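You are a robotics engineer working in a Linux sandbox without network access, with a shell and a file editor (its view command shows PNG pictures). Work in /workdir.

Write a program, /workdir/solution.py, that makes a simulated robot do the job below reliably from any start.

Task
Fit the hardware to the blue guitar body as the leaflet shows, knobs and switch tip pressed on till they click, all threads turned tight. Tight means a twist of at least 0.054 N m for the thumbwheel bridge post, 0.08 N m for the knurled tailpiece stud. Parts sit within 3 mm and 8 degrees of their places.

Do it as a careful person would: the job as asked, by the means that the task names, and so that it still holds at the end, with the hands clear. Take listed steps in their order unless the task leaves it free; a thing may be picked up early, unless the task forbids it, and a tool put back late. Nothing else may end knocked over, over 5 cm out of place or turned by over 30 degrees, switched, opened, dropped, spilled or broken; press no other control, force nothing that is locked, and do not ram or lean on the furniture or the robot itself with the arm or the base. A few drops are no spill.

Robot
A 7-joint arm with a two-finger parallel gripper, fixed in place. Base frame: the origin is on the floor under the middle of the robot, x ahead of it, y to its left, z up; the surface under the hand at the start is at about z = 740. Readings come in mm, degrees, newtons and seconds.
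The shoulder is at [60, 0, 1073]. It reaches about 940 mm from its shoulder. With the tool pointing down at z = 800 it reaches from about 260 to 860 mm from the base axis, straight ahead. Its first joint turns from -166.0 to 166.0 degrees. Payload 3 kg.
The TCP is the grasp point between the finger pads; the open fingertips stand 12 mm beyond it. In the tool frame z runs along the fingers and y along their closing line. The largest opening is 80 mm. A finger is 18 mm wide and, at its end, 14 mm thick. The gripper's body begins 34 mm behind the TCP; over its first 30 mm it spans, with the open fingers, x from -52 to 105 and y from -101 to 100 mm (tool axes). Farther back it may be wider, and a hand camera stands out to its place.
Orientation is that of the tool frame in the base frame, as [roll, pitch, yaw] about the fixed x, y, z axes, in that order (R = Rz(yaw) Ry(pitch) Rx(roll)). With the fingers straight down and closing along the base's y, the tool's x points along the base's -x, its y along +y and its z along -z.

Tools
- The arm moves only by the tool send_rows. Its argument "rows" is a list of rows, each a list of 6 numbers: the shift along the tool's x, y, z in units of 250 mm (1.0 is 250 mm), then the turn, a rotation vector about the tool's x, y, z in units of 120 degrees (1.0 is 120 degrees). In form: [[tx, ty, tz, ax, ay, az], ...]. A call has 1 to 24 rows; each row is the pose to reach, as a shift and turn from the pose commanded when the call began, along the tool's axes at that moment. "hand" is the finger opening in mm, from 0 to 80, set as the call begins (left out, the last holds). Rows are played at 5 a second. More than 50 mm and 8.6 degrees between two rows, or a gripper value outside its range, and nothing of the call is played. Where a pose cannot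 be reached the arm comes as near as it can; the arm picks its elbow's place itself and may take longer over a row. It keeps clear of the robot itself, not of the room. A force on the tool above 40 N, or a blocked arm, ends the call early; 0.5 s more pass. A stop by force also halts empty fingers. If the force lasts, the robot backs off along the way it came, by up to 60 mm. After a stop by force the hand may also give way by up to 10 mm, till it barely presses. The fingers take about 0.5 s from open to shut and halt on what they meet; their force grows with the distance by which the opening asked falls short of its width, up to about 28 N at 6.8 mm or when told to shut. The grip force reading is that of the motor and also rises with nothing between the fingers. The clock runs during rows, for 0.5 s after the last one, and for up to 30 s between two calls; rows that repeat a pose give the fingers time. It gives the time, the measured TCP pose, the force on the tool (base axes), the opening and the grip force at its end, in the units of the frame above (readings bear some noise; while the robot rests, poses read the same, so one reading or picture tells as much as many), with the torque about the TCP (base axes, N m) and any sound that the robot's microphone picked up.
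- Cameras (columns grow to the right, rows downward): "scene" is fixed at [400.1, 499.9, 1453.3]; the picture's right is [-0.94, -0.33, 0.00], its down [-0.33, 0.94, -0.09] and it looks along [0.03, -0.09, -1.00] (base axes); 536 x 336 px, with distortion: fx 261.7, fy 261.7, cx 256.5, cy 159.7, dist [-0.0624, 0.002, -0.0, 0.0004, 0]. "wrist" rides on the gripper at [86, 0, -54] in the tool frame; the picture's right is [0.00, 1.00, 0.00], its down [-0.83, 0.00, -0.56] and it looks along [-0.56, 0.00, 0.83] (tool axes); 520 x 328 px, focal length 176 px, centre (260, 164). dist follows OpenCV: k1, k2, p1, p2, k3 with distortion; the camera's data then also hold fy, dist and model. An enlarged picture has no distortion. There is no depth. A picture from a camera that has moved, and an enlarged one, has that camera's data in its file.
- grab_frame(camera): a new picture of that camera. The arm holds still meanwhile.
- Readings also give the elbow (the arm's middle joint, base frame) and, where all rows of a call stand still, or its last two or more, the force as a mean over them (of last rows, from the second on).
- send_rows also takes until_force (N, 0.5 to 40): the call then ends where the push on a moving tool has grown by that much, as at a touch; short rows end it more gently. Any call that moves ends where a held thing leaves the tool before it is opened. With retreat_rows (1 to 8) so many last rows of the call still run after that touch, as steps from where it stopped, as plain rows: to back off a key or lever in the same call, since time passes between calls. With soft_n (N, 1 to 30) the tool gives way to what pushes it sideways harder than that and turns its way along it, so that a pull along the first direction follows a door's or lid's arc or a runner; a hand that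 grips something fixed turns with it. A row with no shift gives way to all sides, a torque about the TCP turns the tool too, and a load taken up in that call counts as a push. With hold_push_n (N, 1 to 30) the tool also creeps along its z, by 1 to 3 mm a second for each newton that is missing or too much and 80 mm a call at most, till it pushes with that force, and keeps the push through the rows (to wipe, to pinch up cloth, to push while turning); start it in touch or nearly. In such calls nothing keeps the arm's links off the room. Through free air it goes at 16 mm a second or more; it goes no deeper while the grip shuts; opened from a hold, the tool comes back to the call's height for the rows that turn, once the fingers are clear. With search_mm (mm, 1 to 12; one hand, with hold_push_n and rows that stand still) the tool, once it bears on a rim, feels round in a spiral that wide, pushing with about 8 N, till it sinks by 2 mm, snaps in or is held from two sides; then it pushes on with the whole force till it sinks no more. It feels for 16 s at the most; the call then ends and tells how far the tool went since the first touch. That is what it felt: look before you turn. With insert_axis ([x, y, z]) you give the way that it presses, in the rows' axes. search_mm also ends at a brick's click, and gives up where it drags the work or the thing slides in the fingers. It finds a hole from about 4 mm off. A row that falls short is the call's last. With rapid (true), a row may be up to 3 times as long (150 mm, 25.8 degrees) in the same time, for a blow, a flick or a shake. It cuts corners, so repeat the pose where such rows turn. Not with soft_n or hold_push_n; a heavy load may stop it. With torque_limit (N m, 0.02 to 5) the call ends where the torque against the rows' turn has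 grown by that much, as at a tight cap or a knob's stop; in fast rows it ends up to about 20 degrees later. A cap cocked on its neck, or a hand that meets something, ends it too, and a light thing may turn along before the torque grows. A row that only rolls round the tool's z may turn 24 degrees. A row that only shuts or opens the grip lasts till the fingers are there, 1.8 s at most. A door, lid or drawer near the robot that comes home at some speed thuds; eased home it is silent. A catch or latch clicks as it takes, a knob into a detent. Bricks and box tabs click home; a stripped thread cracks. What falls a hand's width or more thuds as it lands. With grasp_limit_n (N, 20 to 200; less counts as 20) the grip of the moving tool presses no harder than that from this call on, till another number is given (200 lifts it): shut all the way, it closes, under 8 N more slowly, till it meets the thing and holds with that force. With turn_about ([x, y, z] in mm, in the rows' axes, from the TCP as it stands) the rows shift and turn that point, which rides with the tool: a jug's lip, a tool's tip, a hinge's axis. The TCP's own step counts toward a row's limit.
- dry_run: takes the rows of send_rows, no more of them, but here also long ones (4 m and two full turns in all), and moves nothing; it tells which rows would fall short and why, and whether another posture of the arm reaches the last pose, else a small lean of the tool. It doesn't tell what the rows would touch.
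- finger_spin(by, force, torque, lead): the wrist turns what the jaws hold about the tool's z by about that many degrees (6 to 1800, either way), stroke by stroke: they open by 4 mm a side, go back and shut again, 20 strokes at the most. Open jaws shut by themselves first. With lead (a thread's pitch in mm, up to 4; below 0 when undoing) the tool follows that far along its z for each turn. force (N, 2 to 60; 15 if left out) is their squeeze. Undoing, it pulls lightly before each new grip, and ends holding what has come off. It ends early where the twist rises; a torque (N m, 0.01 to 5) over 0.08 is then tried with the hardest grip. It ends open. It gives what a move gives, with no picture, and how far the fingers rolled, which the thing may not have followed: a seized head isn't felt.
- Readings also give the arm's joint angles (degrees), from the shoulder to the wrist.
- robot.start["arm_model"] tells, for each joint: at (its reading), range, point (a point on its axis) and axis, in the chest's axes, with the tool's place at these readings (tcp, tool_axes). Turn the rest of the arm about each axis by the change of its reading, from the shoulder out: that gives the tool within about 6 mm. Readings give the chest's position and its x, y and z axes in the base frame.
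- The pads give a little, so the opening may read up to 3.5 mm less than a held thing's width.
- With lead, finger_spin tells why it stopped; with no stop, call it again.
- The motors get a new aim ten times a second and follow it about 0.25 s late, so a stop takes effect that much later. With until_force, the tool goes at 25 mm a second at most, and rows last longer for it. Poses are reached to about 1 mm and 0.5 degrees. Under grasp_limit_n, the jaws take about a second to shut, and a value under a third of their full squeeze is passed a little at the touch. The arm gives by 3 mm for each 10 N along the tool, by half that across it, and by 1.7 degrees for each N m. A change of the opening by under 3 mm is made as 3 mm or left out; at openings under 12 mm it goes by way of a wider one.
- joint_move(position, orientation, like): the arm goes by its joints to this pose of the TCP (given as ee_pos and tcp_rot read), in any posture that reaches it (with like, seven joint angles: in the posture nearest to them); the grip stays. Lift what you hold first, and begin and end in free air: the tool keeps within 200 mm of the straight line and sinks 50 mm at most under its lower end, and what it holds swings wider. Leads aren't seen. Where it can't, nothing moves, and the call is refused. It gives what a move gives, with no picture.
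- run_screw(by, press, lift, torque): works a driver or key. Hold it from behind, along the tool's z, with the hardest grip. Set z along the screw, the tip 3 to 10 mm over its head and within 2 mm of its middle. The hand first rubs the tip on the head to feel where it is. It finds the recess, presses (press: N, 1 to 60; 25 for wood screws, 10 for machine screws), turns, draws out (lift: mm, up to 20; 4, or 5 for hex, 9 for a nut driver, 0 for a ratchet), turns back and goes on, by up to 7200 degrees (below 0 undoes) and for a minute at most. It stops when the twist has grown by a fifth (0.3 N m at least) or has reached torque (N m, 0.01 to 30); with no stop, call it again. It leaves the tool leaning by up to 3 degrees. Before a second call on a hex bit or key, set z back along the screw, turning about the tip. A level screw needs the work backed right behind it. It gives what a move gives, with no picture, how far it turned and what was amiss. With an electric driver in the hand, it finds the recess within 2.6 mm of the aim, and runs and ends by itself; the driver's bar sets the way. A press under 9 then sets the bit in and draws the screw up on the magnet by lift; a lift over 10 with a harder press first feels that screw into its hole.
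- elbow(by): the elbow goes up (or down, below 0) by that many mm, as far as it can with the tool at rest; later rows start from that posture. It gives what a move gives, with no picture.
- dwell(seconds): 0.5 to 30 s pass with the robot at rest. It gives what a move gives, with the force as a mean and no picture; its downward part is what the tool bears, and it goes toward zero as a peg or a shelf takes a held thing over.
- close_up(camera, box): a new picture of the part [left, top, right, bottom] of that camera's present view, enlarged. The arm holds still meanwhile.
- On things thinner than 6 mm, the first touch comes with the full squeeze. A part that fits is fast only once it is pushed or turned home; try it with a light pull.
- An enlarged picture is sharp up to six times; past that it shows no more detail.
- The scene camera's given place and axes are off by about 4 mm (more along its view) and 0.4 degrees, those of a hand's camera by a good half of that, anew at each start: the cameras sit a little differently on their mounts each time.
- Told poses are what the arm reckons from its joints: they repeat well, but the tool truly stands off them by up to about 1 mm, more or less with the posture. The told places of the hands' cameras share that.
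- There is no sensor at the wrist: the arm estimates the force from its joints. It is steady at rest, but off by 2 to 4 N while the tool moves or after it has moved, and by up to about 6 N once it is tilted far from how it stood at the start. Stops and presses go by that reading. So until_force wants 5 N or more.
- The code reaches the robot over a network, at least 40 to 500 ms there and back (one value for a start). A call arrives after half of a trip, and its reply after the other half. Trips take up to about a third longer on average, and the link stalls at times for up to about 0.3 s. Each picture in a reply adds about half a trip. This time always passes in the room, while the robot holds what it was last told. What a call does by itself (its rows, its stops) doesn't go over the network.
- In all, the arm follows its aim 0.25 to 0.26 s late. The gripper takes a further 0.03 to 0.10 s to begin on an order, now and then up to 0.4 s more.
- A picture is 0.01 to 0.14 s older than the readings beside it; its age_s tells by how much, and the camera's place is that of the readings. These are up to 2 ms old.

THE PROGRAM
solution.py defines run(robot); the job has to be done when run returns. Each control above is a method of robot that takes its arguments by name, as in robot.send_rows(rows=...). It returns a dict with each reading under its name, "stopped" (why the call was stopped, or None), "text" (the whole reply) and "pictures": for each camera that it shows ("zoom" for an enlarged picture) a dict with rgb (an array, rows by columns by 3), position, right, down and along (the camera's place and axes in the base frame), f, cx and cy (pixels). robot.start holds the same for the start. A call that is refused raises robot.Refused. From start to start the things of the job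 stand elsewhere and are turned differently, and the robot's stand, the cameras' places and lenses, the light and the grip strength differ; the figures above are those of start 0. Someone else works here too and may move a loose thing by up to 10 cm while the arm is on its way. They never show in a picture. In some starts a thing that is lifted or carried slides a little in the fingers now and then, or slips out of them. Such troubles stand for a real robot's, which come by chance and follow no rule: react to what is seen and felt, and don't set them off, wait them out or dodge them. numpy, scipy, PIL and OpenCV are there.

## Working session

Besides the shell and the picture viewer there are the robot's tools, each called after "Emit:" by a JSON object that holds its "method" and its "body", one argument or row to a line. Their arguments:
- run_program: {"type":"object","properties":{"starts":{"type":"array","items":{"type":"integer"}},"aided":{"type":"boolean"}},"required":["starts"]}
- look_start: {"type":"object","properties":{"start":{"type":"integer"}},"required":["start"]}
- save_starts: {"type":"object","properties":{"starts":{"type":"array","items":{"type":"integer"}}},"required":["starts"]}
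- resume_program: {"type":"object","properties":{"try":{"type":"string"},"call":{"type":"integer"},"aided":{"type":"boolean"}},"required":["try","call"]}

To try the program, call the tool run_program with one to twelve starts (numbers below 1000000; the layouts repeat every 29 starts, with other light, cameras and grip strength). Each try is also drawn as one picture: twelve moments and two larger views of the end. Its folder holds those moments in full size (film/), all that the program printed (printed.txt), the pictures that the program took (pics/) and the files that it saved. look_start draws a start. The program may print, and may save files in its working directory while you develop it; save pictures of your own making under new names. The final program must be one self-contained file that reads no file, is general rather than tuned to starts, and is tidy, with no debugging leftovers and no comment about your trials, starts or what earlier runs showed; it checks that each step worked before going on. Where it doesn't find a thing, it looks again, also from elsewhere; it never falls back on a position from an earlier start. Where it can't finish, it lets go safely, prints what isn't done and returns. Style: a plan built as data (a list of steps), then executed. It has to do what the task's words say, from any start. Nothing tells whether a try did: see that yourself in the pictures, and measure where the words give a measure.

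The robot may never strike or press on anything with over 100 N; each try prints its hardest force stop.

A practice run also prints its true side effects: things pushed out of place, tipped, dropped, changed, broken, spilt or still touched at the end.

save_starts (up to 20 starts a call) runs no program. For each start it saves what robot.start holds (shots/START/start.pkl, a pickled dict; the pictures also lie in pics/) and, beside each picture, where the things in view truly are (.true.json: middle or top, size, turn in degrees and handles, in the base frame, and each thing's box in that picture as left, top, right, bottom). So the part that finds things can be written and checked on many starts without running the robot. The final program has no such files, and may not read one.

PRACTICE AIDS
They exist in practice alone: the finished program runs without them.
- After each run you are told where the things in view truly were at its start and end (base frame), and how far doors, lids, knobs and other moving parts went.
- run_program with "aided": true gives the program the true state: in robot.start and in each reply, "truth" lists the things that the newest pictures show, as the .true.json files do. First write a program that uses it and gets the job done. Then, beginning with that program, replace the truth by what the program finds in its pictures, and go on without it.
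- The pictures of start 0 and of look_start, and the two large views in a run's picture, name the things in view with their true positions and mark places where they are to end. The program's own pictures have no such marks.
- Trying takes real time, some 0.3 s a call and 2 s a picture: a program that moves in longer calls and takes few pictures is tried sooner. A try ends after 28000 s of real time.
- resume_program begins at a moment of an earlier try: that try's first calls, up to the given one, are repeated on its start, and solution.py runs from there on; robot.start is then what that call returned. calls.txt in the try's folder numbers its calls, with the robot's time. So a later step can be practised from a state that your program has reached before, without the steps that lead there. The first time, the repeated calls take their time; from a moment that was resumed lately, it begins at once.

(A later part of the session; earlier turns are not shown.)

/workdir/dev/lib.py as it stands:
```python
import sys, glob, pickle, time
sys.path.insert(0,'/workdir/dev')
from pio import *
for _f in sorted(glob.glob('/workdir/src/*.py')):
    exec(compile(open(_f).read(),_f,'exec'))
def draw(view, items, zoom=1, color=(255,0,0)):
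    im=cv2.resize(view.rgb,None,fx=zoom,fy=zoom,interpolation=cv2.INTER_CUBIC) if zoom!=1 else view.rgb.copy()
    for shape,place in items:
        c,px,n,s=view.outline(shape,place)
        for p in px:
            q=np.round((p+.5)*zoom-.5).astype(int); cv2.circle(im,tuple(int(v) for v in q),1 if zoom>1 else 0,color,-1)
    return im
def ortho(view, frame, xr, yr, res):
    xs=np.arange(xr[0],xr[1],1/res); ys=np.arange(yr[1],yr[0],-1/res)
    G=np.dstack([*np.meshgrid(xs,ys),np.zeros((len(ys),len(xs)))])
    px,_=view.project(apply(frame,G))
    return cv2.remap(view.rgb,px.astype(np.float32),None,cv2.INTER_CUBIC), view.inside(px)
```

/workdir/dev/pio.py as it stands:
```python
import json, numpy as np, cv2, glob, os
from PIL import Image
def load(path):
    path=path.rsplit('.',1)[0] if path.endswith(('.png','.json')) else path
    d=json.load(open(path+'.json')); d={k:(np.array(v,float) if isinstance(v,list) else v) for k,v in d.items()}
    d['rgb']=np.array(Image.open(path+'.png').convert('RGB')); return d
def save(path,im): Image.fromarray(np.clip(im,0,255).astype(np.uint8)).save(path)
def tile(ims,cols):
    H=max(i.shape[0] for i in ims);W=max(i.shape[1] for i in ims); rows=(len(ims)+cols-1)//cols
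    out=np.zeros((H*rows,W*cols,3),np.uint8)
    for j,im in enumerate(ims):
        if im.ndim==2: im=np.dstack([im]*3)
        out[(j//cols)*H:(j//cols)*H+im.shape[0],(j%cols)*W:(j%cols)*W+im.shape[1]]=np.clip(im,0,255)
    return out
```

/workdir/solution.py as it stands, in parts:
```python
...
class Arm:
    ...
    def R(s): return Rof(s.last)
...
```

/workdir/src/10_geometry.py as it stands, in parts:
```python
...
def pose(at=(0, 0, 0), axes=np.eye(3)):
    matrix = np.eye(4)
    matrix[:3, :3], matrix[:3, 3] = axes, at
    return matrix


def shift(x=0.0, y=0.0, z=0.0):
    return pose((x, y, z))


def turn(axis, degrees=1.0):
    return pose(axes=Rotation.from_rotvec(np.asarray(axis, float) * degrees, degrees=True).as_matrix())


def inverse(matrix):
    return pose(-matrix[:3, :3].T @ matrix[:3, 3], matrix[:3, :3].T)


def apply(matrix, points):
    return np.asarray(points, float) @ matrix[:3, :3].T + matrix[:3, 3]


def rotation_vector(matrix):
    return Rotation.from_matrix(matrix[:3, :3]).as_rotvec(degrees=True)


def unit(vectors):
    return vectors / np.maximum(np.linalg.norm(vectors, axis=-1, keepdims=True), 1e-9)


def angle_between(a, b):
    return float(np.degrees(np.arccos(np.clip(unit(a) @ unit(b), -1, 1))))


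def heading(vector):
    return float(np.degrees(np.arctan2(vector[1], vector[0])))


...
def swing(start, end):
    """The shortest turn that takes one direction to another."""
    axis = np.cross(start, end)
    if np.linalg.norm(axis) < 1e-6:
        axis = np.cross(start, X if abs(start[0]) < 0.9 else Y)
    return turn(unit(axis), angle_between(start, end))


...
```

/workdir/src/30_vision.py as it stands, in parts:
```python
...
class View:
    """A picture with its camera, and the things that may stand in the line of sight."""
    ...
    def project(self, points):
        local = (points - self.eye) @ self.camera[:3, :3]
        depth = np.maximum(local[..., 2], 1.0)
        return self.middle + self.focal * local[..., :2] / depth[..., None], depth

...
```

View /tmp/a.png

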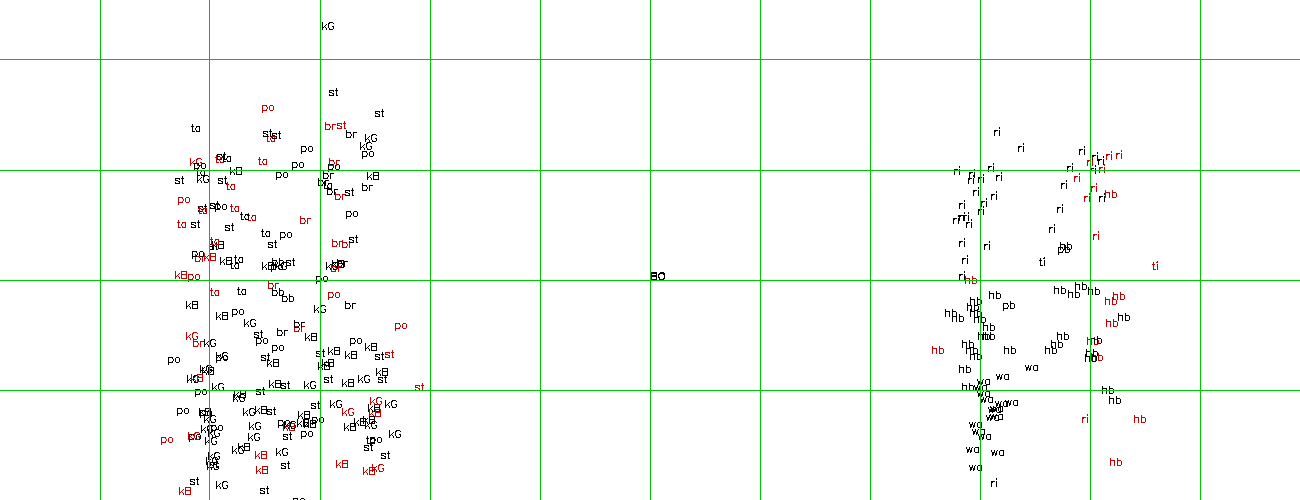

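```bash
cd /workdir; cat > src/50_arm.py <<'EOF'


# ---------------------------------------------------------------------------
# The arm and its hand camera.
# ---------------------------------------------------------------------------

class Trouble(Exception):
    """A step did not go as it should."""


def upright(yaw, pitch=0.0):
    """The tool pointing down with its camera side towards yaw; a positive pitch raises the camera."""
    return turn(Z, yaw) @ turn(X, 180) @ turn(Y, pitch)


class Arm:
    """Moves the tool along straight paths and takes pictures."""

    def __init__(self, robot):
        self.robot, self.reading = robot, robot.start
        self.lens = View(robot.start["pictures"]["wrist"])
        self.mount = inverse(self.tool) @ self.lens.told
        self.correction = np.eye(4)

    @property
    def tool(self):
        return pose(self.reading["ee_pos"],
                    Rotation.from_euler("xyz", self.reading["tcp_rot"], degrees=True).as_matrix())

    @property
    def width(self):
        return self.reading["width"]

    @property
    def force(self):
        return np.array(self.reading["contact_force"])

    def call(self, control, **arguments):
        self.reading = {**self.reading, **getattr(self.robot, control)(**arguments)}
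        return self.reading

    def rows(self, poses):
        steps = [inverse(self.tool) @ target for target in poses]
        return [[*map(float, step[:3, 3] / 250), *map(float, rotation_vector(step) / 120)] for step in steps]

    @staticmethod
    def line(start, end, stride=45.0, sweep=8.0):
        """Evenly spaced poses from start (left out) to end."""
        offset, rotation = end[:3, 3] - start[:3, 3], rotation_vector(inverse(start) @ end)
        count = int(max(1, np.ceil(np.linalg.norm(offset) / stride), np.ceil(np.linalg.norm(rotation) / sweep)))
        return [pose(offset * k / count) @ start @ turn(rotation, k / count) for k in range(1, count + 1)]

    @staticmethod
    def wrist_angle(tool):
        """The tool's heading against the arm's plane, counted the way the last joint can turn."""
        level_tool = swing(tool[:3, 2], -Z) @ tool
        return (heading(level_tool[:3, 0]) - heading(tool[:3, 3] - 200 * tool[:3, 2]) - 50) % 360 + 50

    def route(self, start, end):
        """Poses from start to end that turn the way round which the last joint allows."""
        leans = [rotation_vector(swing(-Z, tool[:3, 2])) for tool in (start, end)]
        first, last = (heading((turn(lean, -1) @ tool)[:3, 0]) for lean, tool in zip(leans, (start, end)))
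        expected = (self.wrist_angle(end) - self.wrist_angle(start)
                    + heading(end[:3, 3]) - heading(start[:3, 3]))
        spin = (last - first - expected + 180) % 360 - 180 + expected
        offset = end[:3, 3] - start[:3, 3]
        sweep = np.hypot(abs(spin), np.linalg.norm(leans[1] - leans[0]))
        for count in itertools.count(int(max(1, np.ceil(np.linalg.norm(offset) / 45), np.ceil(sweep / 8)))):
            poses = [pose(start[:3, 3] + offset * s) @ turn(leans[0] + (leans[1] - leans[0]) * s)
                     @ upright(first + spin * s) for s in np.linspace(0, 1, count + 1)]
            if all(np.linalg.norm(rotation_vector(inverse(a) @ b)) < 8.3 for a, b in zip(poses, poses[1:])):
                return poses[1:]

    def follow(self, poses, **options):
        for first in range(0, len(poses), 24):
            if self.call("send_rows", rows=self.rows(poses[first:first + 24]), **options)["stopped"]:
                break
        return self.reading

    def slide(self, target, stride=45.0, **options):
        return self.follow(self.line(self.tool, target, stride), **options)

    def open(self, width):
        return self.call("send_rows", rows=[[0.0] * 6], hand=float(width))

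    def picture(self, points=None, screens=()):
        """A hand camera picture, enlarged round the given points."""
        if points is None:
            return View(self.robot.grab_frame(camera="wrist")["pictures"]["wrist"], self.correction, screens)
        self.lens.camera = self.tool @ self.mount @ self.correction
        pixels = np.clip(self.lens.project(np.asarray(points, float))[0], 0, self.lens.size)
        share = np.clip((np.ptp(pixels, axis=0) / self.lens.size).max(), 1 / 6, 0.98)
        half = share * self.lens.size / 2
        middle = np.clip((pixels.min(0) + pixels.max(0)) / 2, half, self.lens.size - half)
        box = [int(round(v)) for v in (*(middle - half), *(middle + half))]
        return View(self.robot.close_up(camera="wrist", box=box)["pictures"]["zoom"], self.correction, screens)
EOF
cat > dev/devrun.py <<'EOF'


# ---- dev only ----
import pickle, time
SHORT={'blue guitar body':'BODY','cream humbucker':'hbC','black humbucker':'hbB','pickup ring':'ring','guitar bridge':'bridge','gold tailpiece':'tail','switch washer':'wash','thumbwheel bridge post':'post','knurled tailpiece stud':'stud','gold volume knob':'kG','black tone knob':'kB','switch tip':'tip','hardware leaflet':'leaf','bridge parts board':'bb','pickup parts board':'pb'}
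class Spy:
    """wraps the robot: records pictures and truth"""
    def __init__(s,robot):
        s._r=robot; s.start=robot.start; s.Refused=robot.Refused; s.pics=[]; s.tag=''; s.things=[]; s.last=robot.start; s.n=0; s._truth(robot.start)
    def _truth(s,r):
        for t in r.get('truth',[]) or []:
            t=dict(t,name=SHORT.get(t['name'],t['name']))
            s.things=[u for u in s.things if not(u['name']==t['name'] and np.linalg.norm(np.subtract(u['centre'],t['centre']))<4)]+[t]
    def __getattr__(s,k):
        f=getattr(s._r,k)
        def g(**a):
            r=f(**a); s._truth(r); s.n+=1
            if 'ee_pos' in r: s.last=r
            for p in r.get('pictures',{}).values():
                q=dict(p); q['jpg']=cv2.imencode('.png',q.pop('rgb'))[1]
                s.pics.append((s.tag,q,{k:s.last[k] for k in('ee_pos','tcp_rot','width','joint angles')}))
            return r
        return g
    def dump(s,**k): pickle.dump(dict(pics=s.pics,things=s.things,start={a:b for a,b in s.start.items()},**k),open('log.pkl','wb'))
def brief(r): return ' '.join(f"{k}={r[k]}" for k in r if k not in('pictures','truth','text','chest position','chest axes','arm_model','elbow','joint angles',"joints allow a turn about the tool's z of"))
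EOF
cat >> dev/lib.py <<'EOF'
def loadlog(d):
    D=pickle.load(open(glob.glob(f'/workdir/runs/{d}*/log.pkl')[0],'rb'))
    for t,q,r in D['pics']: q['rgb']=cv2.imdecode(q.pop('jpg'),1)
    return D
EOF
cat > dev/collect.py <<'EOF'
def run(robot):
    robot=Spy(robot); a=Arm(robot); rng=np.random.default_rng(int(abs(robot.start['ee_pos'][0])*10))
    def go(T):
        r=a.follow(a.route(a.tool,T))
        e=np.linalg.norm(a.tool[:3,3]-T[:3,3])
        if r['stopped'] or e>3: print(robot.tag,'short',round(e,1),r['stopped'],r['joint angles'])
    def cam_at(c,R): return pose(np.array(c)-R[:3,:3]@a.mount[:3,3],R[:3,:3])
    def box(c,h): return np.array(c)+np.array(list(itertools.product((-h,h),(-h,h),(0,))))
    b=[t for t in robot.things if t['name']=='BODY'][0]
    B=pose([*b['centre'][:2],780])@turn(Z,b['yaw']); yaw=b['yaw'] if (B[:3,1]@B[:3,3])>0 else b['yaw']-180
    F=pose([*b['centre'][:2],740])@turn(Z,yaw)
    robot.tag='body'; go(cam_at(apply(F,[0,0,330]),upright(yaw+90,34.2))); a.picture()
    a.picture(apply(B,box([0,0,0],130)))
    go(cam_at(apply(B,[-40,0,170]),upright(yaw+90,0))); a.picture(apply(B,box([-40,-20,0],70)))
    robot.tag='fing'
    for w in (0,40):
        a.open(w); a.picture(apply(a.tool,list(itertools.product((-10,10),(-w/2-20,w/2+20),(-20,14)))))
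    a.open(80); robot.tag='body'
    go(cam_at(apply(B,[-40,0,170])+F[:3,1]*110,upright(yaw+90,0))); a.picture(apply(B,box([-40,-20,0],80)))
    go(cam_at(apply(B,[-40,0,170])-F[:3,1]*110,upright(yaw+270,0))); a.picture(apply(B,box([-40,-20,0],80)))
    robot.tag='leaf'; go(cam_at(apply(F,[0,50,290]),upright(yaw+270,-20))); a.picture(apply(F,[[-200,250,10],[200,250,10],[-200,330,170],[200,330,170]]))
    for side in (1,-1):
        robot.tag='zone'; go(cam_at(apply(F,[side*345,0,330]),upright(yaw+90,34.2))); a.picture()
        bd=[t for t in robot.things if t['name']==('pb' if side>0 else 'bb')]
        G=pose([*bd[0]['centre'][:2],740])@turn(Z,bd[0]['yaw']) if bd else F@shift(side*345)
        if not bd: print('no board',side)
        robot.tag='tile%d'%side
        for y in (-200,-120,-40,40,120,200):
            go(cam_at(apply(G,[0,y,330]),upright(heading(G[:3,1]),34.2))); a.picture(apply(G,[[-155,y,0],[155,y,0]]))
        for t in list(robot.things):
            c=np.array(t['centre'])
            if t['name'] in('BODY','leaf','bb','pb') or t['name'] not in SHORT.values() or apply(inverse(F),c)[0]*side<0: continue
            if not(t['tilt']>22 or (t['tilt']>3 and rng.random()<.35) or rng.random()<.12): continue
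            robot.tag=('part',t); az=heading(c); far=np.hypot(*c[:2])>760
            y=az+(0 if far else rng.choice([0,110,180,250])); R=upright(y,25 if far else 0); e=upright(y)[:3,0]
            h=max(t['size'])/2+10; pts=c+np.array(list(itertools.product((-h,h),(-h,h),(-8,8))))*.8
            go(cam_at([c[0],c[1],925 if far else 900],R)); a.picture(pts)
            go(cam_at(np.array([c[0],c[1],925 if far else 900])+e*(-70 if far else 115),R)); a.picture(pts)
    robot.dump(mount=a.mount)
    print(' '.join(f"{t['name']}{apply(inverse(F),t['centre'])[:2].round().astype(int).tolist()}T{t['tilt']}y{t['yaw']-yaw:.0f}" for t in robot.things if t['name'] in('tip','leaf','bb','pb')),len(robot.things))
EOF
cat src/10* src/30* src/50* dev/devrun.py dev/collect.py > solution.py
```

```text
(no output)
```

Emit:
{"method": "run_program", "body": {
  "starts": [1,2],
  "aided": true
}}

```text
start 1: the program ran to its end; ended at 82 s after 55 calls; force stops 0; side effects: none; picture: runs/006_start1/film.png
truly, at the start (base frame, mm): blue guitar body middle [385.0, 444.0, 771.0], turned -45.0 degrees; cream humbucker middle [567.0, 215.0, 763.0], turned -45.0 degrees; pickup ring middle [648.0, 317.0, 752.0], turned -54.0 degrees; black humbucker middle [730.0, 205.0, 760.0], turned 155.0 degrees; pickup ring middle [571.0, 75.0, 749.0], turned 83.0 degrees; guitar bridge middle [170.0, 622.0, 755.0], turned 42.0 degrees; gold tailpiece middle [233.0, 713.0, 763.0], turned 32.0 degrees; switch washer middle [520.0, 159.0, 758.0], turned -45.0 degrees; thumbwheel bridge post middle [151.0, 596.0, 761.0], turned -124.0 degrees; knurled tailpiece stud middle [121.0, 747.0, 761.0], turned 18.0 degrees; thumbwheel bridge post middle [131.0, 797.0, 747.0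], turned -104.0 degrees; knurled tailpiece stud middle [184.0, 800.0, 761.0], turned 68.0 degrees; gold volume knob middle [32.0, 655.0, 756.0], turned -58.0 degrees; black tone knob middle [71.0, 620.0, 756.0], turned -60.0 degrees; gold volume knob middle [94.0, 675.0, 756.0], turned -48.0 degrees; black tone knob middle [119.0, 541.0, 747.0], turned -47.0 degrees
truly, at the end (base frame, mm): blue guitar body middle [385.0, 444.0, 771.0], turned -45.0 degrees; cream humbucker middle [567.0, 215.0, 763.0], turned -45.0 degrees; pickup ring middle [648.0, 317.0, 752.0], turned -54.0 degrees; black humbucker middle [730.0, 205.0, 760.0], turned 155.0 degrees; pickup ring middle [571.0, 75.0, 749.0], turned 83.0 degrees; guitar bridge middle [170.0, 622.0, 755.0], turned 42.0 degrees; gold tailpiece middle [233.0, 713.0, 763.0], turned 32.0 degrees; switch washer middle [520.0, 159.0, 758.0], turned -45.0 degrees; thumbwheel bridge post middle [151.0, 596.0, 761.0], turned -124.0 degrees; knurled tailpiece stud middle [121.0, 747.0, 761.0], turned 18.0 degrees; thumbwheel bridge post middle [131.0, 797.0, 747.0], turned -104.0 degrees; knurled tailpiece stud middle [184.0, 800.0, 761.0], turned 68.0 degrees; gold volume knob middle [32.0, 655.0, 756.0], turned -58.0 degrees; black tone knob middle [71.0, 620.0, 756.0], turned -60.0 degrees; gold volume knob middle [94.0, 675.0, 756.0], turned -48.0 degrees; black tone knob middle [119.0, 541.0, 747.0], turned -47.0 degrees
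no board 1
zone short 3.8 None [27.4, 43.8, 72.3, 112.6, -87.9, 60.0, -83.7]
no board -1
 16

start 2: the program ran to its end; ended at 120 s after 77 calls; force stops 0; side effects: none; picture: runs/006_start2/film.png
truly, at the start (base frame, mm): blue guitar body middle [424.0, 406.0, 771.0], turned -42.0 degrees; cream humbucker middle [558.0, 137.0, 763.0], turned -44.0 degrees; pickup ring middle [638.0, 220.0, 752.0], turned -44.0 degrees; black humbucker middle [661.0, 75.0, 762.0], turned -55.0 degrees; pickup ring middle [757.0, 184.0, 750.0], turned -140.0 degrees; guitar bridge middle [169.0, 642.0, 760.0], turned 84.0 degrees; gold tailpiece middle [213.0, 758.0, 754.0], turned -31.0 degrees; switch washer middle [512.0, 80.0, 758.0], turned -44.0 degrees; thumbwheel bridge post middle [21.0, 593.0, 761.0], turned -1.0 degrees; knurled tailpiece stud middle [201.0, 523.0, 752.0], turned -34.0 degrees; thumbwheel bridge post middle [265.0, 640.0, 761.0], turned -106.0 degrees; knurled tailpiece stud middle [-6.0, 563.0, 752.0], turned 41.0 degrees; gold volume knob middle [41.0, 557.0, 756.0], turned -45.0 degrees; black tone knob middle [113.0, 460.0, 752.0], turned 51.0 degrees; gold volume knob middle [74.0, 590.0, 756.0], turned -45.0 degrees; black tone knob middle [114.0, 707.0, 752.0], turned 100.0 degrees
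truly, at the end (base frame, mm): blue guitar body middle [424.0, 406.0, 771.0], turned -42.0 degrees; cream humbucker middle [558.0, 137.0, 763.0], turned -44.0 degrees; pickup ring middle [638.0, 220.0, 752.0], turned -44.0 degrees; black humbucker middle [661.0, 75.0, 762.0], turned -55.0 degrees; pickup ring middle [757.0, 184.0, 750.0], turned -140.0 degrees; guitar bridge middle [169.0, 642.0, 760.0], turned 84.0 degrees; gold tailpiece middle [213.0, 758.0, 754.0], turned -31.0 degrees; switch washer middle [512.0, 80.0, 758.0], turned -44.0 degrees; thumbwheel bridge post middle [21.0, 593.0, 761.0], turned -1.0 degrees; thumbwheel bridge post middle [265.0, 640.0, 761.0], turned -106.0 degrees; black tone knob middle [113.0, 460.0, 752.0], turned 51.0 degrees; gold volume knob middle [74.0, 590.0, 756.0], turned -45.0 degrees; black tone knob middle [114.0, 707.0, 752.0], turned 100.0 degrees; bridge parts board middle [144.0, 617.0, 748.0], turned -45.0 degrees; guitar slide box middle [2.0, 773.0, 755.0], turned 45.0 degrees; red tape gun middle [-68.0, 862.0, 769.0], turned 50.0 degrees
no board 1
tile1 short 12.6 None [-152.6, -4.5, 162.9, 134.2, 59.0, 24.9, -208.8]
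tile1 short 88.9 None [-152.2, -4.6, 162.8, 133.9, 58.3, 24.8, -209.6]
tile1 short 163.6 None [-151.6, -5.1, 162.6, 133.2, 56.1, 24.7, -208.3]
tile1 short 233.2 None [-151.0, -6.2, 162.5, 131.6, 55.4, 25.1, -209.2]
zone short 606.7 None [-143.0, 0.4, 164.4, 140.8, 55.4, 17.0, -208.9]
no board -1
tile-1 short 3.2 None [-43.9, 13.4, 144.8, 150.4, -66.3, 37.6, -74.1]
tip[344, -46]T0y-93 17
```

```bash
cd /workdir; ls runs
```

```text
002_start0
003_start0
004_start0
005_start0
006_start1
006_start2
```

```bash
cd /workdir; cat > /tmp/t.py <<'EOF'
exec(open('/workdir/dev/lib.py').read())
for d in('006_start1','006_start2'):
    D=loadlog(d); print(D['start']['joint angles'], len(D['pics']))
    for t,q,r in D['pics'][:17]:
        T=pose(r['ee_pos'],Rotation.from_euler('xyz',r['tcp_rot'],degrees=True).as_matrix())
        print(str(t)[:6],np.round(r['ee_pos']),'az %.0f wa %.0f'%(heading(T[:3,3]),Arm.wrist_angle(T)),np.round(r['joint angles']).astype(int))
print(D['mount'].round(4))
EOF
python3 /tmp/t.py
```

```text
[50.8, -1.8, 1.7, 128.3, 0.1, 53.5, 52.4] 26
body [357. 416. 978.] az 49 wa 355 [  48   -3   -2  149  -59    1 -120]
body [357. 416. 978.] az 49 wa 355 [  48   -3   -2  149  -59    1 -120]
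body [295. 413. 895.] az 54 wa 350 [  61    5   -1  142    0   33 -165]
fing [295. 413. 896.] az 54 wa 350 [  61    5   -1  142    0   33 -165]
fing [295. 413. 896.] az 54 wa 350 [  61    5   -1  142    0   33 -165]
body [374. 489. 896.] az 53 wa 352 [  64   20   -6  120    3   40 -170]
body [340. 455. 896.] az 53 wa 172 [ 93  16 -34 130  15  37   3]
leaf [ 490.  550. 1007.] az 48 wa 176 [ 84  25 -34 106  18  35  -4]
zone [601. 172. 975.] az 16 wa 395 [ -64   22   77  142  -10    5 -208]
tile1 [460.  30. 976.] az 4 wa 52 [-148   28  148  166   36   16  102]
tile1 [516.  87. 977.] az 10 wa 404 [ -99   58   94  152  -76   30 -172]
tile1 [572. 143. 977.] az 14 wa 397 [ -81   55   88  140  -77   29 -164]
tile1 [629. 199. 977.] az 18 wa 393 [ -64   55   81  128  -76   30 -162]
tile1 [685. 256. 977.] az 20 wa 389 [ -48   58   76  114  -75   33 -162]
tile1 [742. 313. 977.] az 23 wa 386 [ -34   64   72   97  -73   38 -165]
zone [113. 660. 973.] az 80 wa 318 [ 27  44  72 113 -88  60 -84]
tile-1 [-28. 517. 977.] az 93 wa 301 [ 18  32  93 136 -80  63 -65]
[61.0, -36.1, 32.8, 143.6, 20.0, 69.1, 81.2] 36
body [397. 376. 976.] az 43 wa 366 [  77   -4  -37  152  -41   -3 -147]
body [397. 376. 976.] az 43 wa 366 [  77   -4  -37  152  -41   -3 -147]
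body [337. 369. 897.] az 48 wa 360 [  97    4  -43  145    5   32 -178]
fing [337. 369. 897.] az 48 wa 360 [  97    4  -43  145    5   32 -178]
fing [337. 369. 897.] az 48 wa 360 [  97    4  -43  145    5   32 -178]
body [410. 452. 895.] az 48 wa 361 [  90   24  -39  122   22   42 -191]
body [378. 414. 896.] az 48 wa 180 [125  37 -73 130  50  49 -29]
leaf [ 524.  518. 1008.] az 45 wa 184 [105  43 -68 103  55  48 -32]
zone [651. 145. 975.] az 13 wa 402 [ -59   30   69  132  -20   12 -209]
tile1 [520.  -4. 977.] az -0 wa 59 [-139   17  135  154   42   23   89]
tile1 [573.  57. 976.] az 6 wa 51 [-126    5  132  144   55   23   88]
tile1 [618. 106. 978.] az 10 wa 346 [-153   -4  163  134   59   25 -209]
tile1 [620. 109. 980.] az 10 wa 347 [-152   -5  163  134   58   25 -210]
tile1 [623. 114. 981.] az 10 wa 348 [-152   -5  163  133   56   25 -208]
tile1 [630. 122. 981.] az 11 wa 349 [-151   -6  162  132   55   25 -209]
zone [571. 180. 983.] az 17 wa 349 [-143    0  164  141   55   17 -209]
tile-1 [  6. 456. 975.] az 89 wa 308 [-44  13 145 150 -66  38 -74]
[[-8.000e-04 -8.278e-01 -5.610e-01  8.570e+01]
 [ 1.000e+00 -5.000e-04 -6.000e-04  1.000e-01]
 [ 3.000e-04 -5.610e-01  8.278e-01 -5.430e+01]
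 [ 0.000e+00  0.000e+00  0.000e+00  1.000e+00]]
```

```bash
cd /workdir
python3 - <<'EOF'
import re
s=open('/workdir/src/50_arm.py').read()
a=s.index('    @staticmethod\n    def wrist_angle'); b=s.index('    def follow(')
s=s[:a]+s[b:]
s=s.replace('''class Arm:
''','''class Kinematics:
    """The arm's joints, from the model that the robot gives."""

    def __init__(self, start):
        model = start["arm_model"]
        chest = pose(start["chest position"], np.transpose(start["chest axes"]))
        self.rest = np.array(model["at"], float)
        self.low, self.high = np.transpose(model["range"])
        self.points, self.axes = apply(chest, model["point"]), unit(np.array(model["axis"]) @ chest[:3, :3].T)
        self.tool = chest @ pose(model["tcp"], Rotation.from_matrix(np.transpose(model["tool_axes"])).as_matrix())

    def forward(self, joints):
        """The tool's pose, and a point and the direction of each joint's axis."""
        turns = Rotation.from_rotvec(self.axes * (joints - self.rest)[:, None], degrees=True).as_matrix()
        chain, points, axes = np.eye(4), np.empty((7, 3)), np.empty((7, 3))
        for k, (point, axis, rotation) in enumerate(zip(self.points, self.axes, turns)):
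            points[k], axes[k] = apply(chain, point), chain[:3, :3] @ axis
            chain = chain @ pose(point - rotation @ point, rotation)
        return chain @ self.tool, points, axes

    def solve(self, target, joints, tidy=0.0, margin=4.0):
        """Joint angles for a tool pose, starting from the given ones; tidy pulls the elbow upright."""
        low, high = self.low + margin, self.high - margin
        joints = np.clip(np.array(joints, float), low, high)
        for step in range(60):
            tool, points, axes = self.forward(joints)
            error = np.r_[target[:3, 3] - tool[:3, 3], 4 * rotation_vector(target @ inverse(tool))]
            settling = tidy and step < 25
            if np.linalg.norm(error) < 0.5 and not settling:
                return joints
            jacobian = np.vstack([np.radians(np.cross(axes, tool[:3, 3] - points)).T, 4 * axes.T])
            room = np.minimum(joints - low, high - joints)
            outward = (joints - (low + high) / 2) * (jacobian.T @ error) > 0
            free = np.where((room < 1e-6) & outward, 1e-3, 1.0)
            solver = (jacobian * free).T @ np.linalg.inv((jacobian * free) @ jacobian.T + 0.05 * np.eye(6))
            change = solver @ error
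            if settling:
                wish = np.sign((low + high) / 2 - joints) * 0.5 * np.maximum(22 - room, 0)
                wish[2] -= tidy * joints[2]
                change += wish - solver @ (jacobian @ wish)
            joints = np.clip(joints + change * min(1.0, 25 / np.abs(change).max()), low, high)
        return None

    def postures(self, target):
        """Ways to hold the tool at a pose with the elbow up."""
        wrist = target[:3, 3] - 207 * target[:3, 2] - self.points[0]
        if np.linalg.norm(wrist) > 820:
            return
        facing = heading(wrist)
        roll = facing - heading((swing(target[:3, 2], -Z) @ target)[:3, 0]) + 180
        steep = angle_between(target[:3, 2], -Z) > 30
        for twist in (0, 80, -80) if steep else (0,):
            last = (roll - twist / 2 - self.low[6] + 16) % 360 + self.low[6] - 16
            joints = self.solve(target, [facing, 25, 0, 105, twist, 50, last], tidy=0.5)
            if joints is not None and abs(joints[2]) < 60 and abs(joints[0] - facing) < 70:
                yield joints


class Arm:
''')
s=s.replace('''        self.correction = np.eye(4)

''','''        self.correction = np.eye(4)
        self.kinematics = Kinematics(robot.start)

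    @property
    def joints(self):
        return np.array(self.reading["joint angles"])

''',1)
s=s.replace('''    def open(self''','''    def swing_to(self, target, joints):
        angles = Rotation.from_matrix(target[:3, :3]).as_euler("xyz", degrees=True)
        return self.call("joint_move", position=target[:3, 3].tolist(), orientation=angles.tolist(),
                         like=joints.tolist())

    def open(self''')
open('/workdir/src/50_arm.py','w').write(s)
s=open('/workdir/dev/collect.py').read()
s=s.replace('''        r=a.follow(a.route(a.tool,T))
''','''        q=next(a.kinematics.postures(T),None)
        if q is None: print(robot.tag,'no posture'); return
        t0=a.reading['t']
        try: r=a.swing_to(T,q)
        except robot.Refused as e: print('refused',e); return
        robot.moves.append((q.round(),a.joints,round(r['t']-t0,1),(a.tool[:3,3]-T[:3,3]).round(1),rotation_vector(inverse(T)@a.tool).round(1)))
''').replace("a=Arm(robot);","a=Arm(robot); robot.moves=[];").replace("robot.dump(mount=a.mount)","robot.dump(mount=a.mount,moves=robot.moves)")
s=s.replace('''        bd=[t for t in robot.things if t['name']==('pb' if side>0 else 'bb')]
        G=pose([*bd[0]['centre'][:2],740])@turn(Z,bd[0]['yaw']) if bd else F@shift(side*345)
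        if not bd: print('no board',side)
''','''        w=[t for t in robot.things if t['name']=='wash'][0]
        G=pose([*w['centre'][:2],740])@turn(Z,w['yaw'])@shift(30 if side>0 else -640,108)
''').replace("upright(heading(G[:3,1]),34.2)","upright(heading(G[:3,1])-10*0,34.2) if side<0 else upright(heading(G[:3,1])+180,20)").replace("go(cam_at(apply(F,[side*345,0,330]),upright(yaw+90,34.2)))","go(cam_at(apply(F,[side*345,0,330]),upright(yaw+90,34.2) if side<0 else upright(yaw+270,15)))")
open('/workdir/dev/collect.py','w').write(s)
EOF
cat > /tmp/t.py <<'EOF'
exec(open('/workdir/dev/lib.py').read())
st=pickle.load(open('shots/2/start.pkl','rb')); K=Kinematics(st)
t=time.time()
for r,z,pitch in ((420,780,0),(600,780,0),(800,760,0),(850,760,0),(895,760,0),(895,760,15),(450,810,70),(550,810,70),(800,980,20),(800,980,0),(450,980,34)):
    o=''
    for wa in range(0,360,15):
        o+=str(len(list(K.postures(pose([r,0,z])@upright(wa,pitch)))))
    print(r,z,pitch,o)
print((time.time()-t)/11/24)
for wa in (0,45,270,315):
    for q in K.postures(pose([500,0,810])@upright(wa,70)): print(wa,q.round(),K.forward(q)[1][[3,4,6]].round().tolist())
EOF
python3 /tmp/t.py
```

```text
420 780 0 111111111111111111111111
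600 780 0 111111111111111111111111
800 760 0 111111111111111111111111
850 760 0 111011111111111111111111
895 760 0 000000000000000000000000
895 760 15 111000000000000000000011
450 810 70 012233333333333333333221
550 810 70 012323333333333333333321
800 980 20 111111111100000111111111
800 980 0 111011111111111111111111
450 980 34 121223333333333333333333
0.006671226385867957
45 [-19.  23.   0. 149. 113.  67.   8.] [[248.0, -65.0, 1332.0], [375.0, -108.0, 963.0], [434.0, -66.0, 844.0]]
45 [-19.  23.   0. 149. 113.  67.   8.] [[248.0, -65.0, 1332.0], [375.0, -108.0, 963.0], [434.0, -66.0, 844.0]]
270 [ 22.  33.  -0. 128. -63.  78. -18.] [[283.0, 90.0, 1295.0], [472.0, 166.0, 959.0], [500.0, 94.0, 844.0]]
270 [ 22.  33.  -0. 128. -63.  78. -18.] [[282.0, 90.0, 1295.0], [472.0, 166.0, 959.0], [500.0, 94.0, 844.0]]
270 [ 22.  33.  -0. 128. -63.  78. -18.] [[283.0, 90.0, 1295.0], [472.0, 166.0, 959.0], [500.0, 94.0, 844.0]]
315 [  19.   23.   -0.  149. -113.   67.   -8.] [[248.0, 65.0, 1332.0], [375.0, 108.0, 963.0], [434.0, 66.0, 844.0]]
315 [  90.   77.  -42.  143.   88.  -22. -150.] [[114.0, 322.0, 1084.0], [313.0, 125.0, 809.0], [433.0, 66.0, 844.0]]
315 [  19.   23.   -0.  149. -113.   67.   -8.] [[248.0, 65.0, 1332.0], [375.0, 108.0, 963.0], [434.0, 66.0, 844.0]]
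```

```bash
cd /workdir; cat src/10* src/30* src/50* dev/devrun.py dev/collect.py > solution.py
```

```text
(no output)
```

Emit:
{"method": "run_program", "body": {
  "starts": [2,13],
  "aided": true
}}

```text
start 2: the program ran to its end; ended at 108 s after 74 calls; force stops 0; side effects: none; picture: runs/007_start2/film.png
truly, at the start (base frame, mm): blue guitar body middle [424.0, 406.0, 771.0], turned -42.0 degrees; cream humbucker middle [558.0, 137.0, 763.0], turned -44.0 degrees; pickup ring middle [638.0, 220.0, 752.0], turned -44.0 degrees; black humbucker middle [661.0, 75.0, 762.0], turned -55.0 degrees; pickup ring middle [757.0, 184.0, 750.0], turned -140.0 degrees; guitar bridge middle [169.0, 642.0, 760.0], turned 84.0 degrees; gold tailpiece middle [213.0, 758.0, 754.0], turned -31.0 degrees; switch washer middle [512.0, 80.0, 758.0], turned -44.0 degrees; thumbwheel bridge post middle [21.0, 593.0, 761.0], turned -1.0 degrees; knurled tailpiece stud middle [201.0, 523.0, 752.0], turned -34.0 degrees; thumbwheel bridge post middle [265.0, 640.0, 761.0], turned -106.0 degrees; knurled tailpiece stud middle [-6.0, 563.0, 752.0], turned 41.0 degrees; gold volume knob middle [41.0, 557.0, 756.0], turned -45.0 degrees; black tone knob middle [113.0, 460.0, 752.0], turned 51.0 degrees; gold volume knob middle [74.0, 590.0, 756.0], turned -45.0 degrees; black tone knob middle [114.0, 707.0, 752.0], turned 100.0 degrees
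truly, at the end (base frame, mm): blue guitar body middle [424.0, 406.0, 771.0], turned -42.0 degrees; cream humbucker middle [558.0, 137.0, 763.0], turned -44.0 degrees; pickup ring middle [638.0, 220.0, 752.0], turned -44.0 degrees; black humbucker middle [661.0, 75.0, 762.0], turned -55.0 degrees; pickup ring middle [757.0, 184.0, 750.0], turned -140.0 degrees; guitar bridge middle [169.0, 642.0, 760.0], turned 84.0 degrees; gold tailpiece middle [213.0, 758.0, 754.0], turned -31.0 degrees; switch washer middle [512.0, 80.0, 758.0], turned -44.0 degrees; thumbwheel bridge post middle [21.0, 593.0, 761.0], turned -1.0 degrees; knurled tailpiece stud middle [201.0, 523.0, 752.0], turned -34.0 degrees; thumbwheel bridge post middle [265.0, 640.0, 761.0], turned -106.0 degrees; knurled tailpiece stud middle [-6.0, 563.0, 752.0], turned 41.0 degrees; gold volume knob middle [41.0, 557.0, 756.0], turned -45.0 degrees; black tone knob middle [113.0, 460.0, 752.0], turned 51.0 degrees; gold volume knob middle [74.0, 590.0, 756.0], turned -45.0 degrees; black tone knob middle [114.0, 707.0, 752.0], turned 100.0 degrees
tile1 no posture
tile1 no posture
tip[344, -46]T0y-93 17

start 13: the program ran to its end; ended at 73 s after 67 calls; force stops 0; side effects: none; picture: runs/007_start13/film.png
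truly, at the start (base frame, mm): blue guitar body middle [337.0, 354.0, 771.0], turned -43.0 degrees; cream humbucker middle [549.0, -52.0, 760.0], turned 136.0 degrees; pickup ring middle [532.0, 153.0, 752.0], turned 125.0 degrees; black humbucker middle [606.0, 23.0, 763.0], turned 21.0 degrees; pickup ring middle [653.0, 195.0, 752.0], turned -65.0 degrees; guitar bridge middle [148.0, 568.0, 755.0], turned -142.0 degrees; gold tailpiece middle [144.0, 709.0, 755.0], turned -45.0 degrees; switch washer middle [479.0, 43.0, 758.0], turned -46.0 degrees; thumbwheel bridge post middle [200.0, 664.0, 761.0], turned -118.0 degrees; knurled tailpiece stud middle [64.0, 503.0, 761.0], turned -1.0 degrees; thumbwheel bridge post middle [203.0, 715.0, 747.0], turned 22.0 degrees; knurled tailpiece stud middle [116.0, 438.0, 752.0], turned 169.0 degrees; gold volume knob middle [-9.0, 535.0, 756.0], turned 0.0 degrees; black tone knob middle [68.0, 658.0, 753.0], turned 63.0 degrees; gold volume knob middle [239.0, 626.0, 756.0], turned 138.0 degrees; black tone knob middle [111.0, 496.0, 756.0], turned -140.0 degrees
truly, at the end (base frame, mm): blue guitar body middle [337.0, 354.0, 771.0], turned -43.0 degrees; cream humbucker middle [549.0, -52.0, 760.0], turned 136.0 degrees; pickup ring middle [532.0, 153.0, 752.0], turned 125.0 degrees; black humbucker middle [606.0, 23.0, 763.0], turned 21.0 degrees; pickup ring middle [653.0, 195.0, 752.0], turned -65.0 degrees; guitar bridge middle [148.0, 568.0, 755.0], turned -142.0 degrees; gold tailpiece middle [144.0, 709.0, 755.0], turned -45.0 degrees; switch washer middle [479.0, 43.0, 758.0], turned -46.0 degrees; thumbwheel bridge post middle [200.0, 664.0, 761.0], turned -118.0 degrees; knurled tailpiece stud middle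 [64.0, 503.0, 761.0], turned -1.0 degrees; thumbwheel bridge post middle [203.0, 715.0, 747.0], turned 22.0 degrees; knurled tailpiece stud middle [116.0, 438.0, 752.0], turned 169.0 degrees; gold volume knob middle [-9.0, 535.0, 756.0], turned 0.0 degrees; black tone knob middle [68.0, 658.0, 753.0], turned 63.0 degrees; gold volume knob middle [239.0, 626.0, 756.0], turned 138.0 degrees; black tone knob middle [111.0, 496.0, 756.0], turned -140.0 degrees
tile1 no posture
 16
```

```bash
cd /workdir; cat > /tmp/t.py <<'EOF'
exec(open('/workdir/dev/lib.py').read())
D=loadlog('007_start2')
for m in D['moves'][:14]: print(*m)
save('/tmp/a.png',tile([q['rgb'] for t,q,r in D['pics'] if str(t).startswith(('tile','leaf','zone'))],3))
EOF
python3 /tmp/t.py
```

```text
[  47.   -5.    0.  155.   -2.   -5. -178.] [  48.9   -4.4   -2.3  155.4   -7.3   -5.4 -174.1] 6.9 [-0.1  0.5 -0. ] [ 0.   0.1 -0.2]
[  53.    3.   -0.  145.    0.   32. -175.] [  54.1    3.1   -0.9  144.9    0.2   32.  -175. ] 2.6 [-0.8 -0.  -0.6] [ 0.   0.  -0.1]
[  52.   18.   -0.  123.   -0.   39. -176.] [  52.4   18.1   -0.2  122.7    0.2   39.4 -176. ] 1.6 [-0.4  0.2  0.2] [ 0.1 -0.1  0. ]
[ 53.  11.  -0. 133.  -0.  36.   5.] [ 5.260e+01  1.140e+01 -1.000e-01  1.329e+02  1.000e-01  3.570e+01
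  4.200e+00] 5.6 [-0.5 -0.2  0. ] [-0.1  0.  -0.2]
[ 48.  20.  -0. 107.  -0.  32.   0.] [ 4.870e+01  2.020e+01 -6.000e-01  1.072e+02 -1.000e-01  3.280e+01
  1.000e-01] 2.2 [ 0.1  0.1 -0.1] [ 0.2  0.2 -0.1]
[ 21.  42.  -0.  65.  -7.  86. -26.] [ 20.5  42.4   0.5  65.   -7.3  86.  -25.8] 3.4 [-0.   0.6 -0.4] [ 0.2 -0.   0. ]
[  9.  -1.  -0. 130. -13.  67. -30.] [ 12.9  -1.   -3.8 130.5 -12.8  67.1 -30.2] 4.0 [ 0.2  0.2 -0.4] [-0.1 -0.2 -0.1]
[ 14.  10.  -0. 117. -11.  71. -27.] [ 15.4   9.6  -1.2 116.4 -10.9  71.5 -26.7] 1.8 [0.  0.4 0.1] [0.1 0.2 0.1]
[ 18.  21.  -0. 100.  -9.  77. -24.] [ 17.6  21.    0.6 100.   -9.8  77.1 -24.1] 2.7 [-0.5 -0.8  0. ] [0.1 0.1 0.1]
[ 21.  35.  -0.  78.  -8.  85. -23.] [ 20.1  34.9   1.7  77.9  -9.2  85.7 -22.2] 2.0 [-0.2 -0.2  0.1] [0.1 0.1 0.1]
[ 82.  10.  -0. 127. -55.  23. -97.] [ 79.5  10.5   3.  126.8 -56.4  23.3 -96.5] 4.1 [-0.8 -0.3  0.3] [-0.3  0.1  0.1]
[109. -13.  -0. 152. -55.  38. -73.] [105.9 -13.4   3.4 152.6 -54.5  37.2 -73.1] 2.9 [-0.1 -0.1  0.1] [-0.1  0.1  0. ]
[ 99.  -7.  -0. 146. -58.  32. -79.] [ 99.9  -6.6  -1.1 146.1 -58.6  32.  -78.4] 2.5 [-0.8 -0.2 -0. ] [-0.   0.1 -0.1]
[ 90.   1.  -0. 138. -58.  27. -86.] [ 95.1   1.2  -4.6 137.7 -58.3  27.6 -85.7] 1.6 [-0.1 -0.4  0.2] [-0.1  0.  -0.1]
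```

View /tmp/a.png

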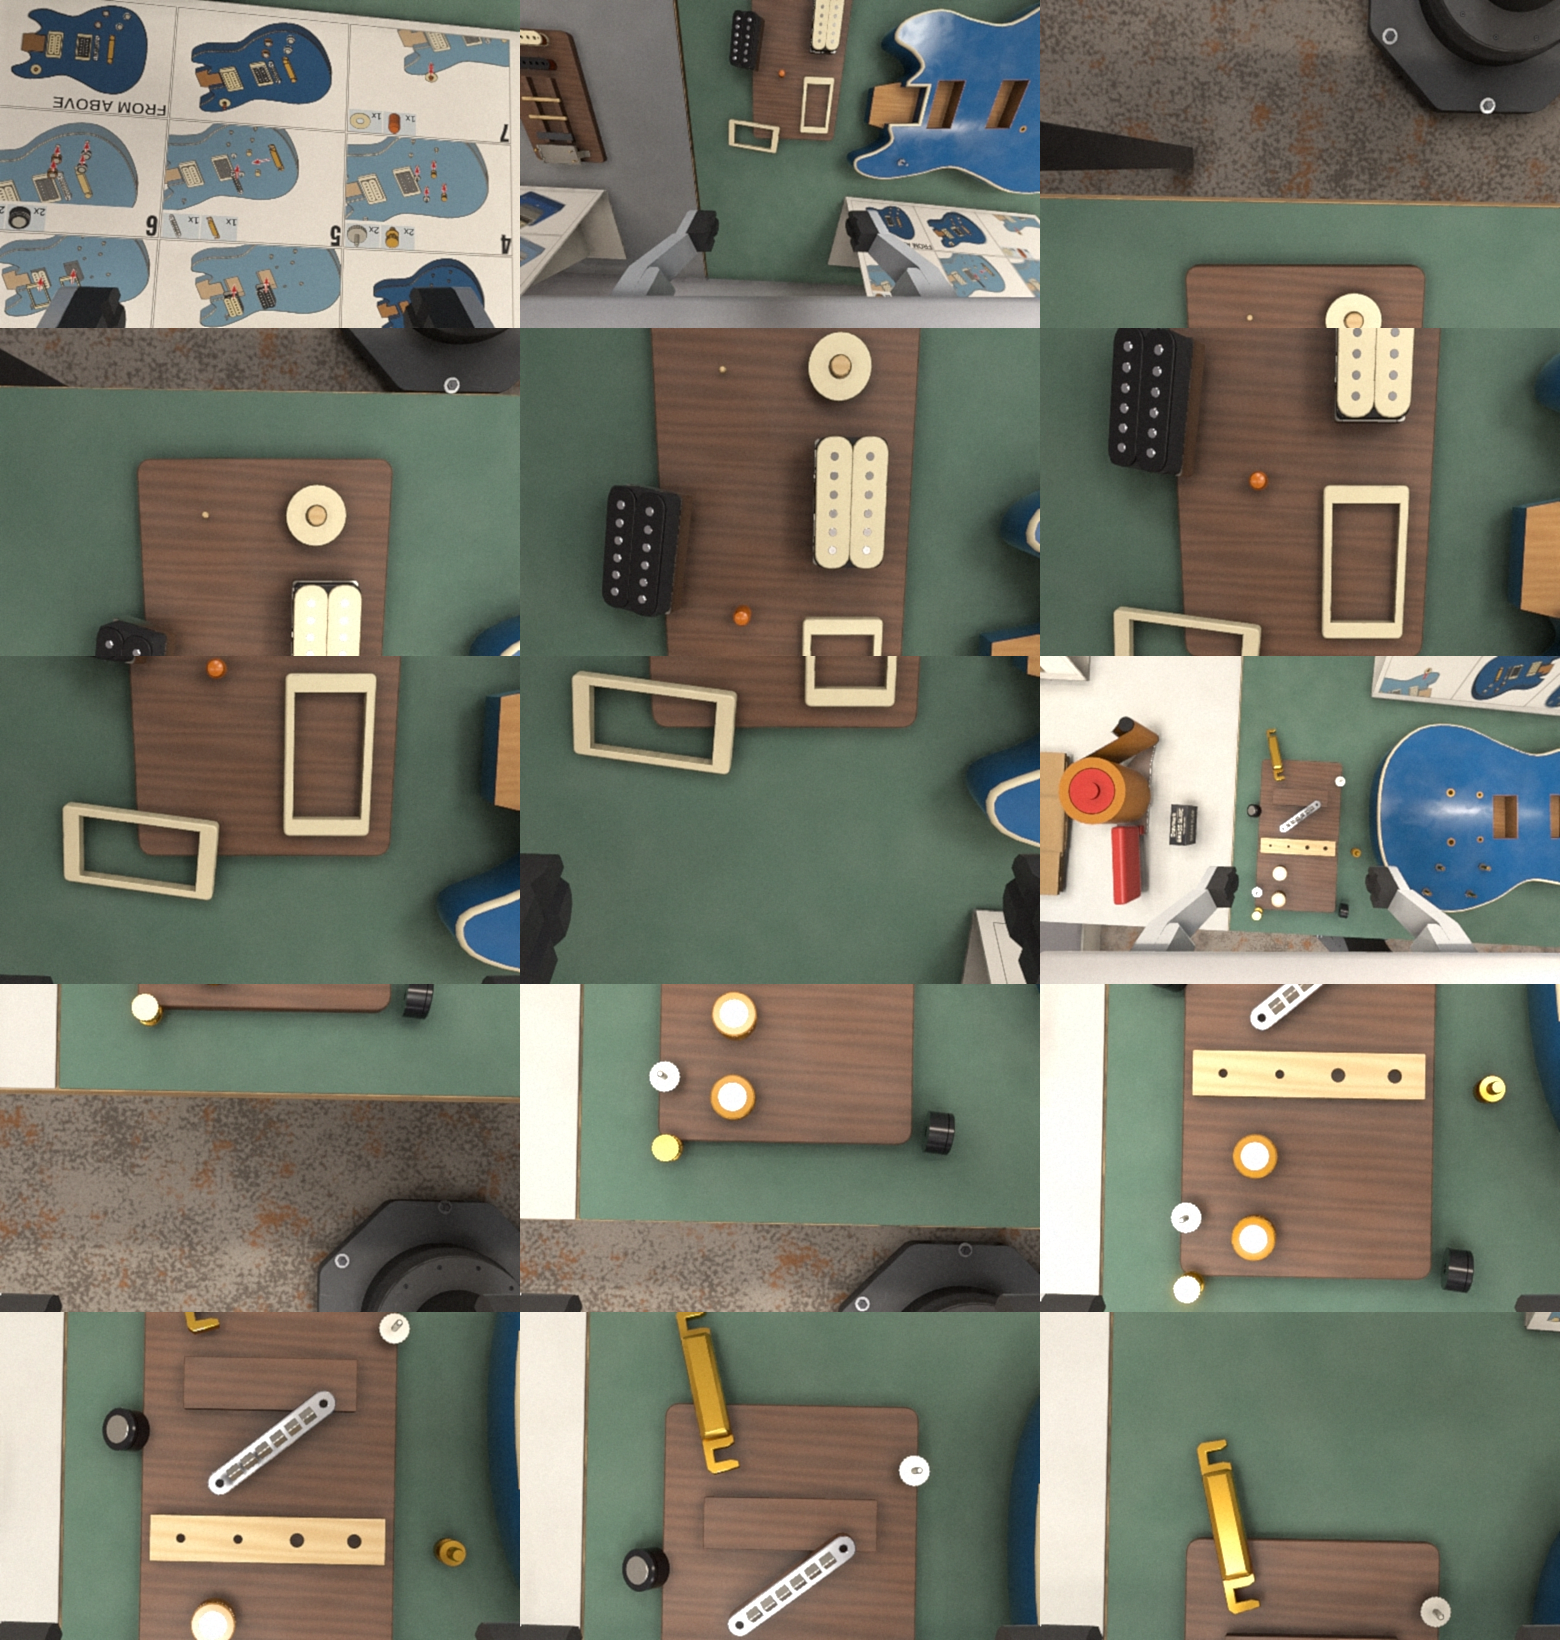

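```bash
cd /workdir; cat > /tmp/t.py <<'EOF'
exec(open('/workdir/dev/lib.py').read())
ims=[]
for d in('007_start2','007_start13'):
    D=loadlog(d)
    for t,q,r in D['pics']:
        if t=='fing': ims.append(255*(q['rgb']/255.)**.6)
save('/tmp/a.png',cv2.resize(tile(ims,2),None,fx=1.3,fy=1.3,interpolation=cv2.INTER_CUBIC))
D=loadlog('007_start2')
t,q,r=[p for p in D['pics'] if p[0]=='fing'][0]
v=View(q); T=v.told@inverse(D['mount']); v.camera=D['mount']
for p in ([9,0,12],[9,14,12],[9,0,-12],[-9,0,-12],[9,14,-12]): print(p,v.project(np.array(p,float))[0]*1.3)
EOF
python3 /tmp/t.py
```

```text
[9, 0, 12] [339.60943378  20.84462246]
[9, 14, 12] [465.4611239   20.80400058]
[9, 0, -12] [339.48598099 232.85096733]
[-9, 0, -12] [339.66358249 330.2610931 ]
[9, 14, -12] [497.37842299 232.82467187]
```

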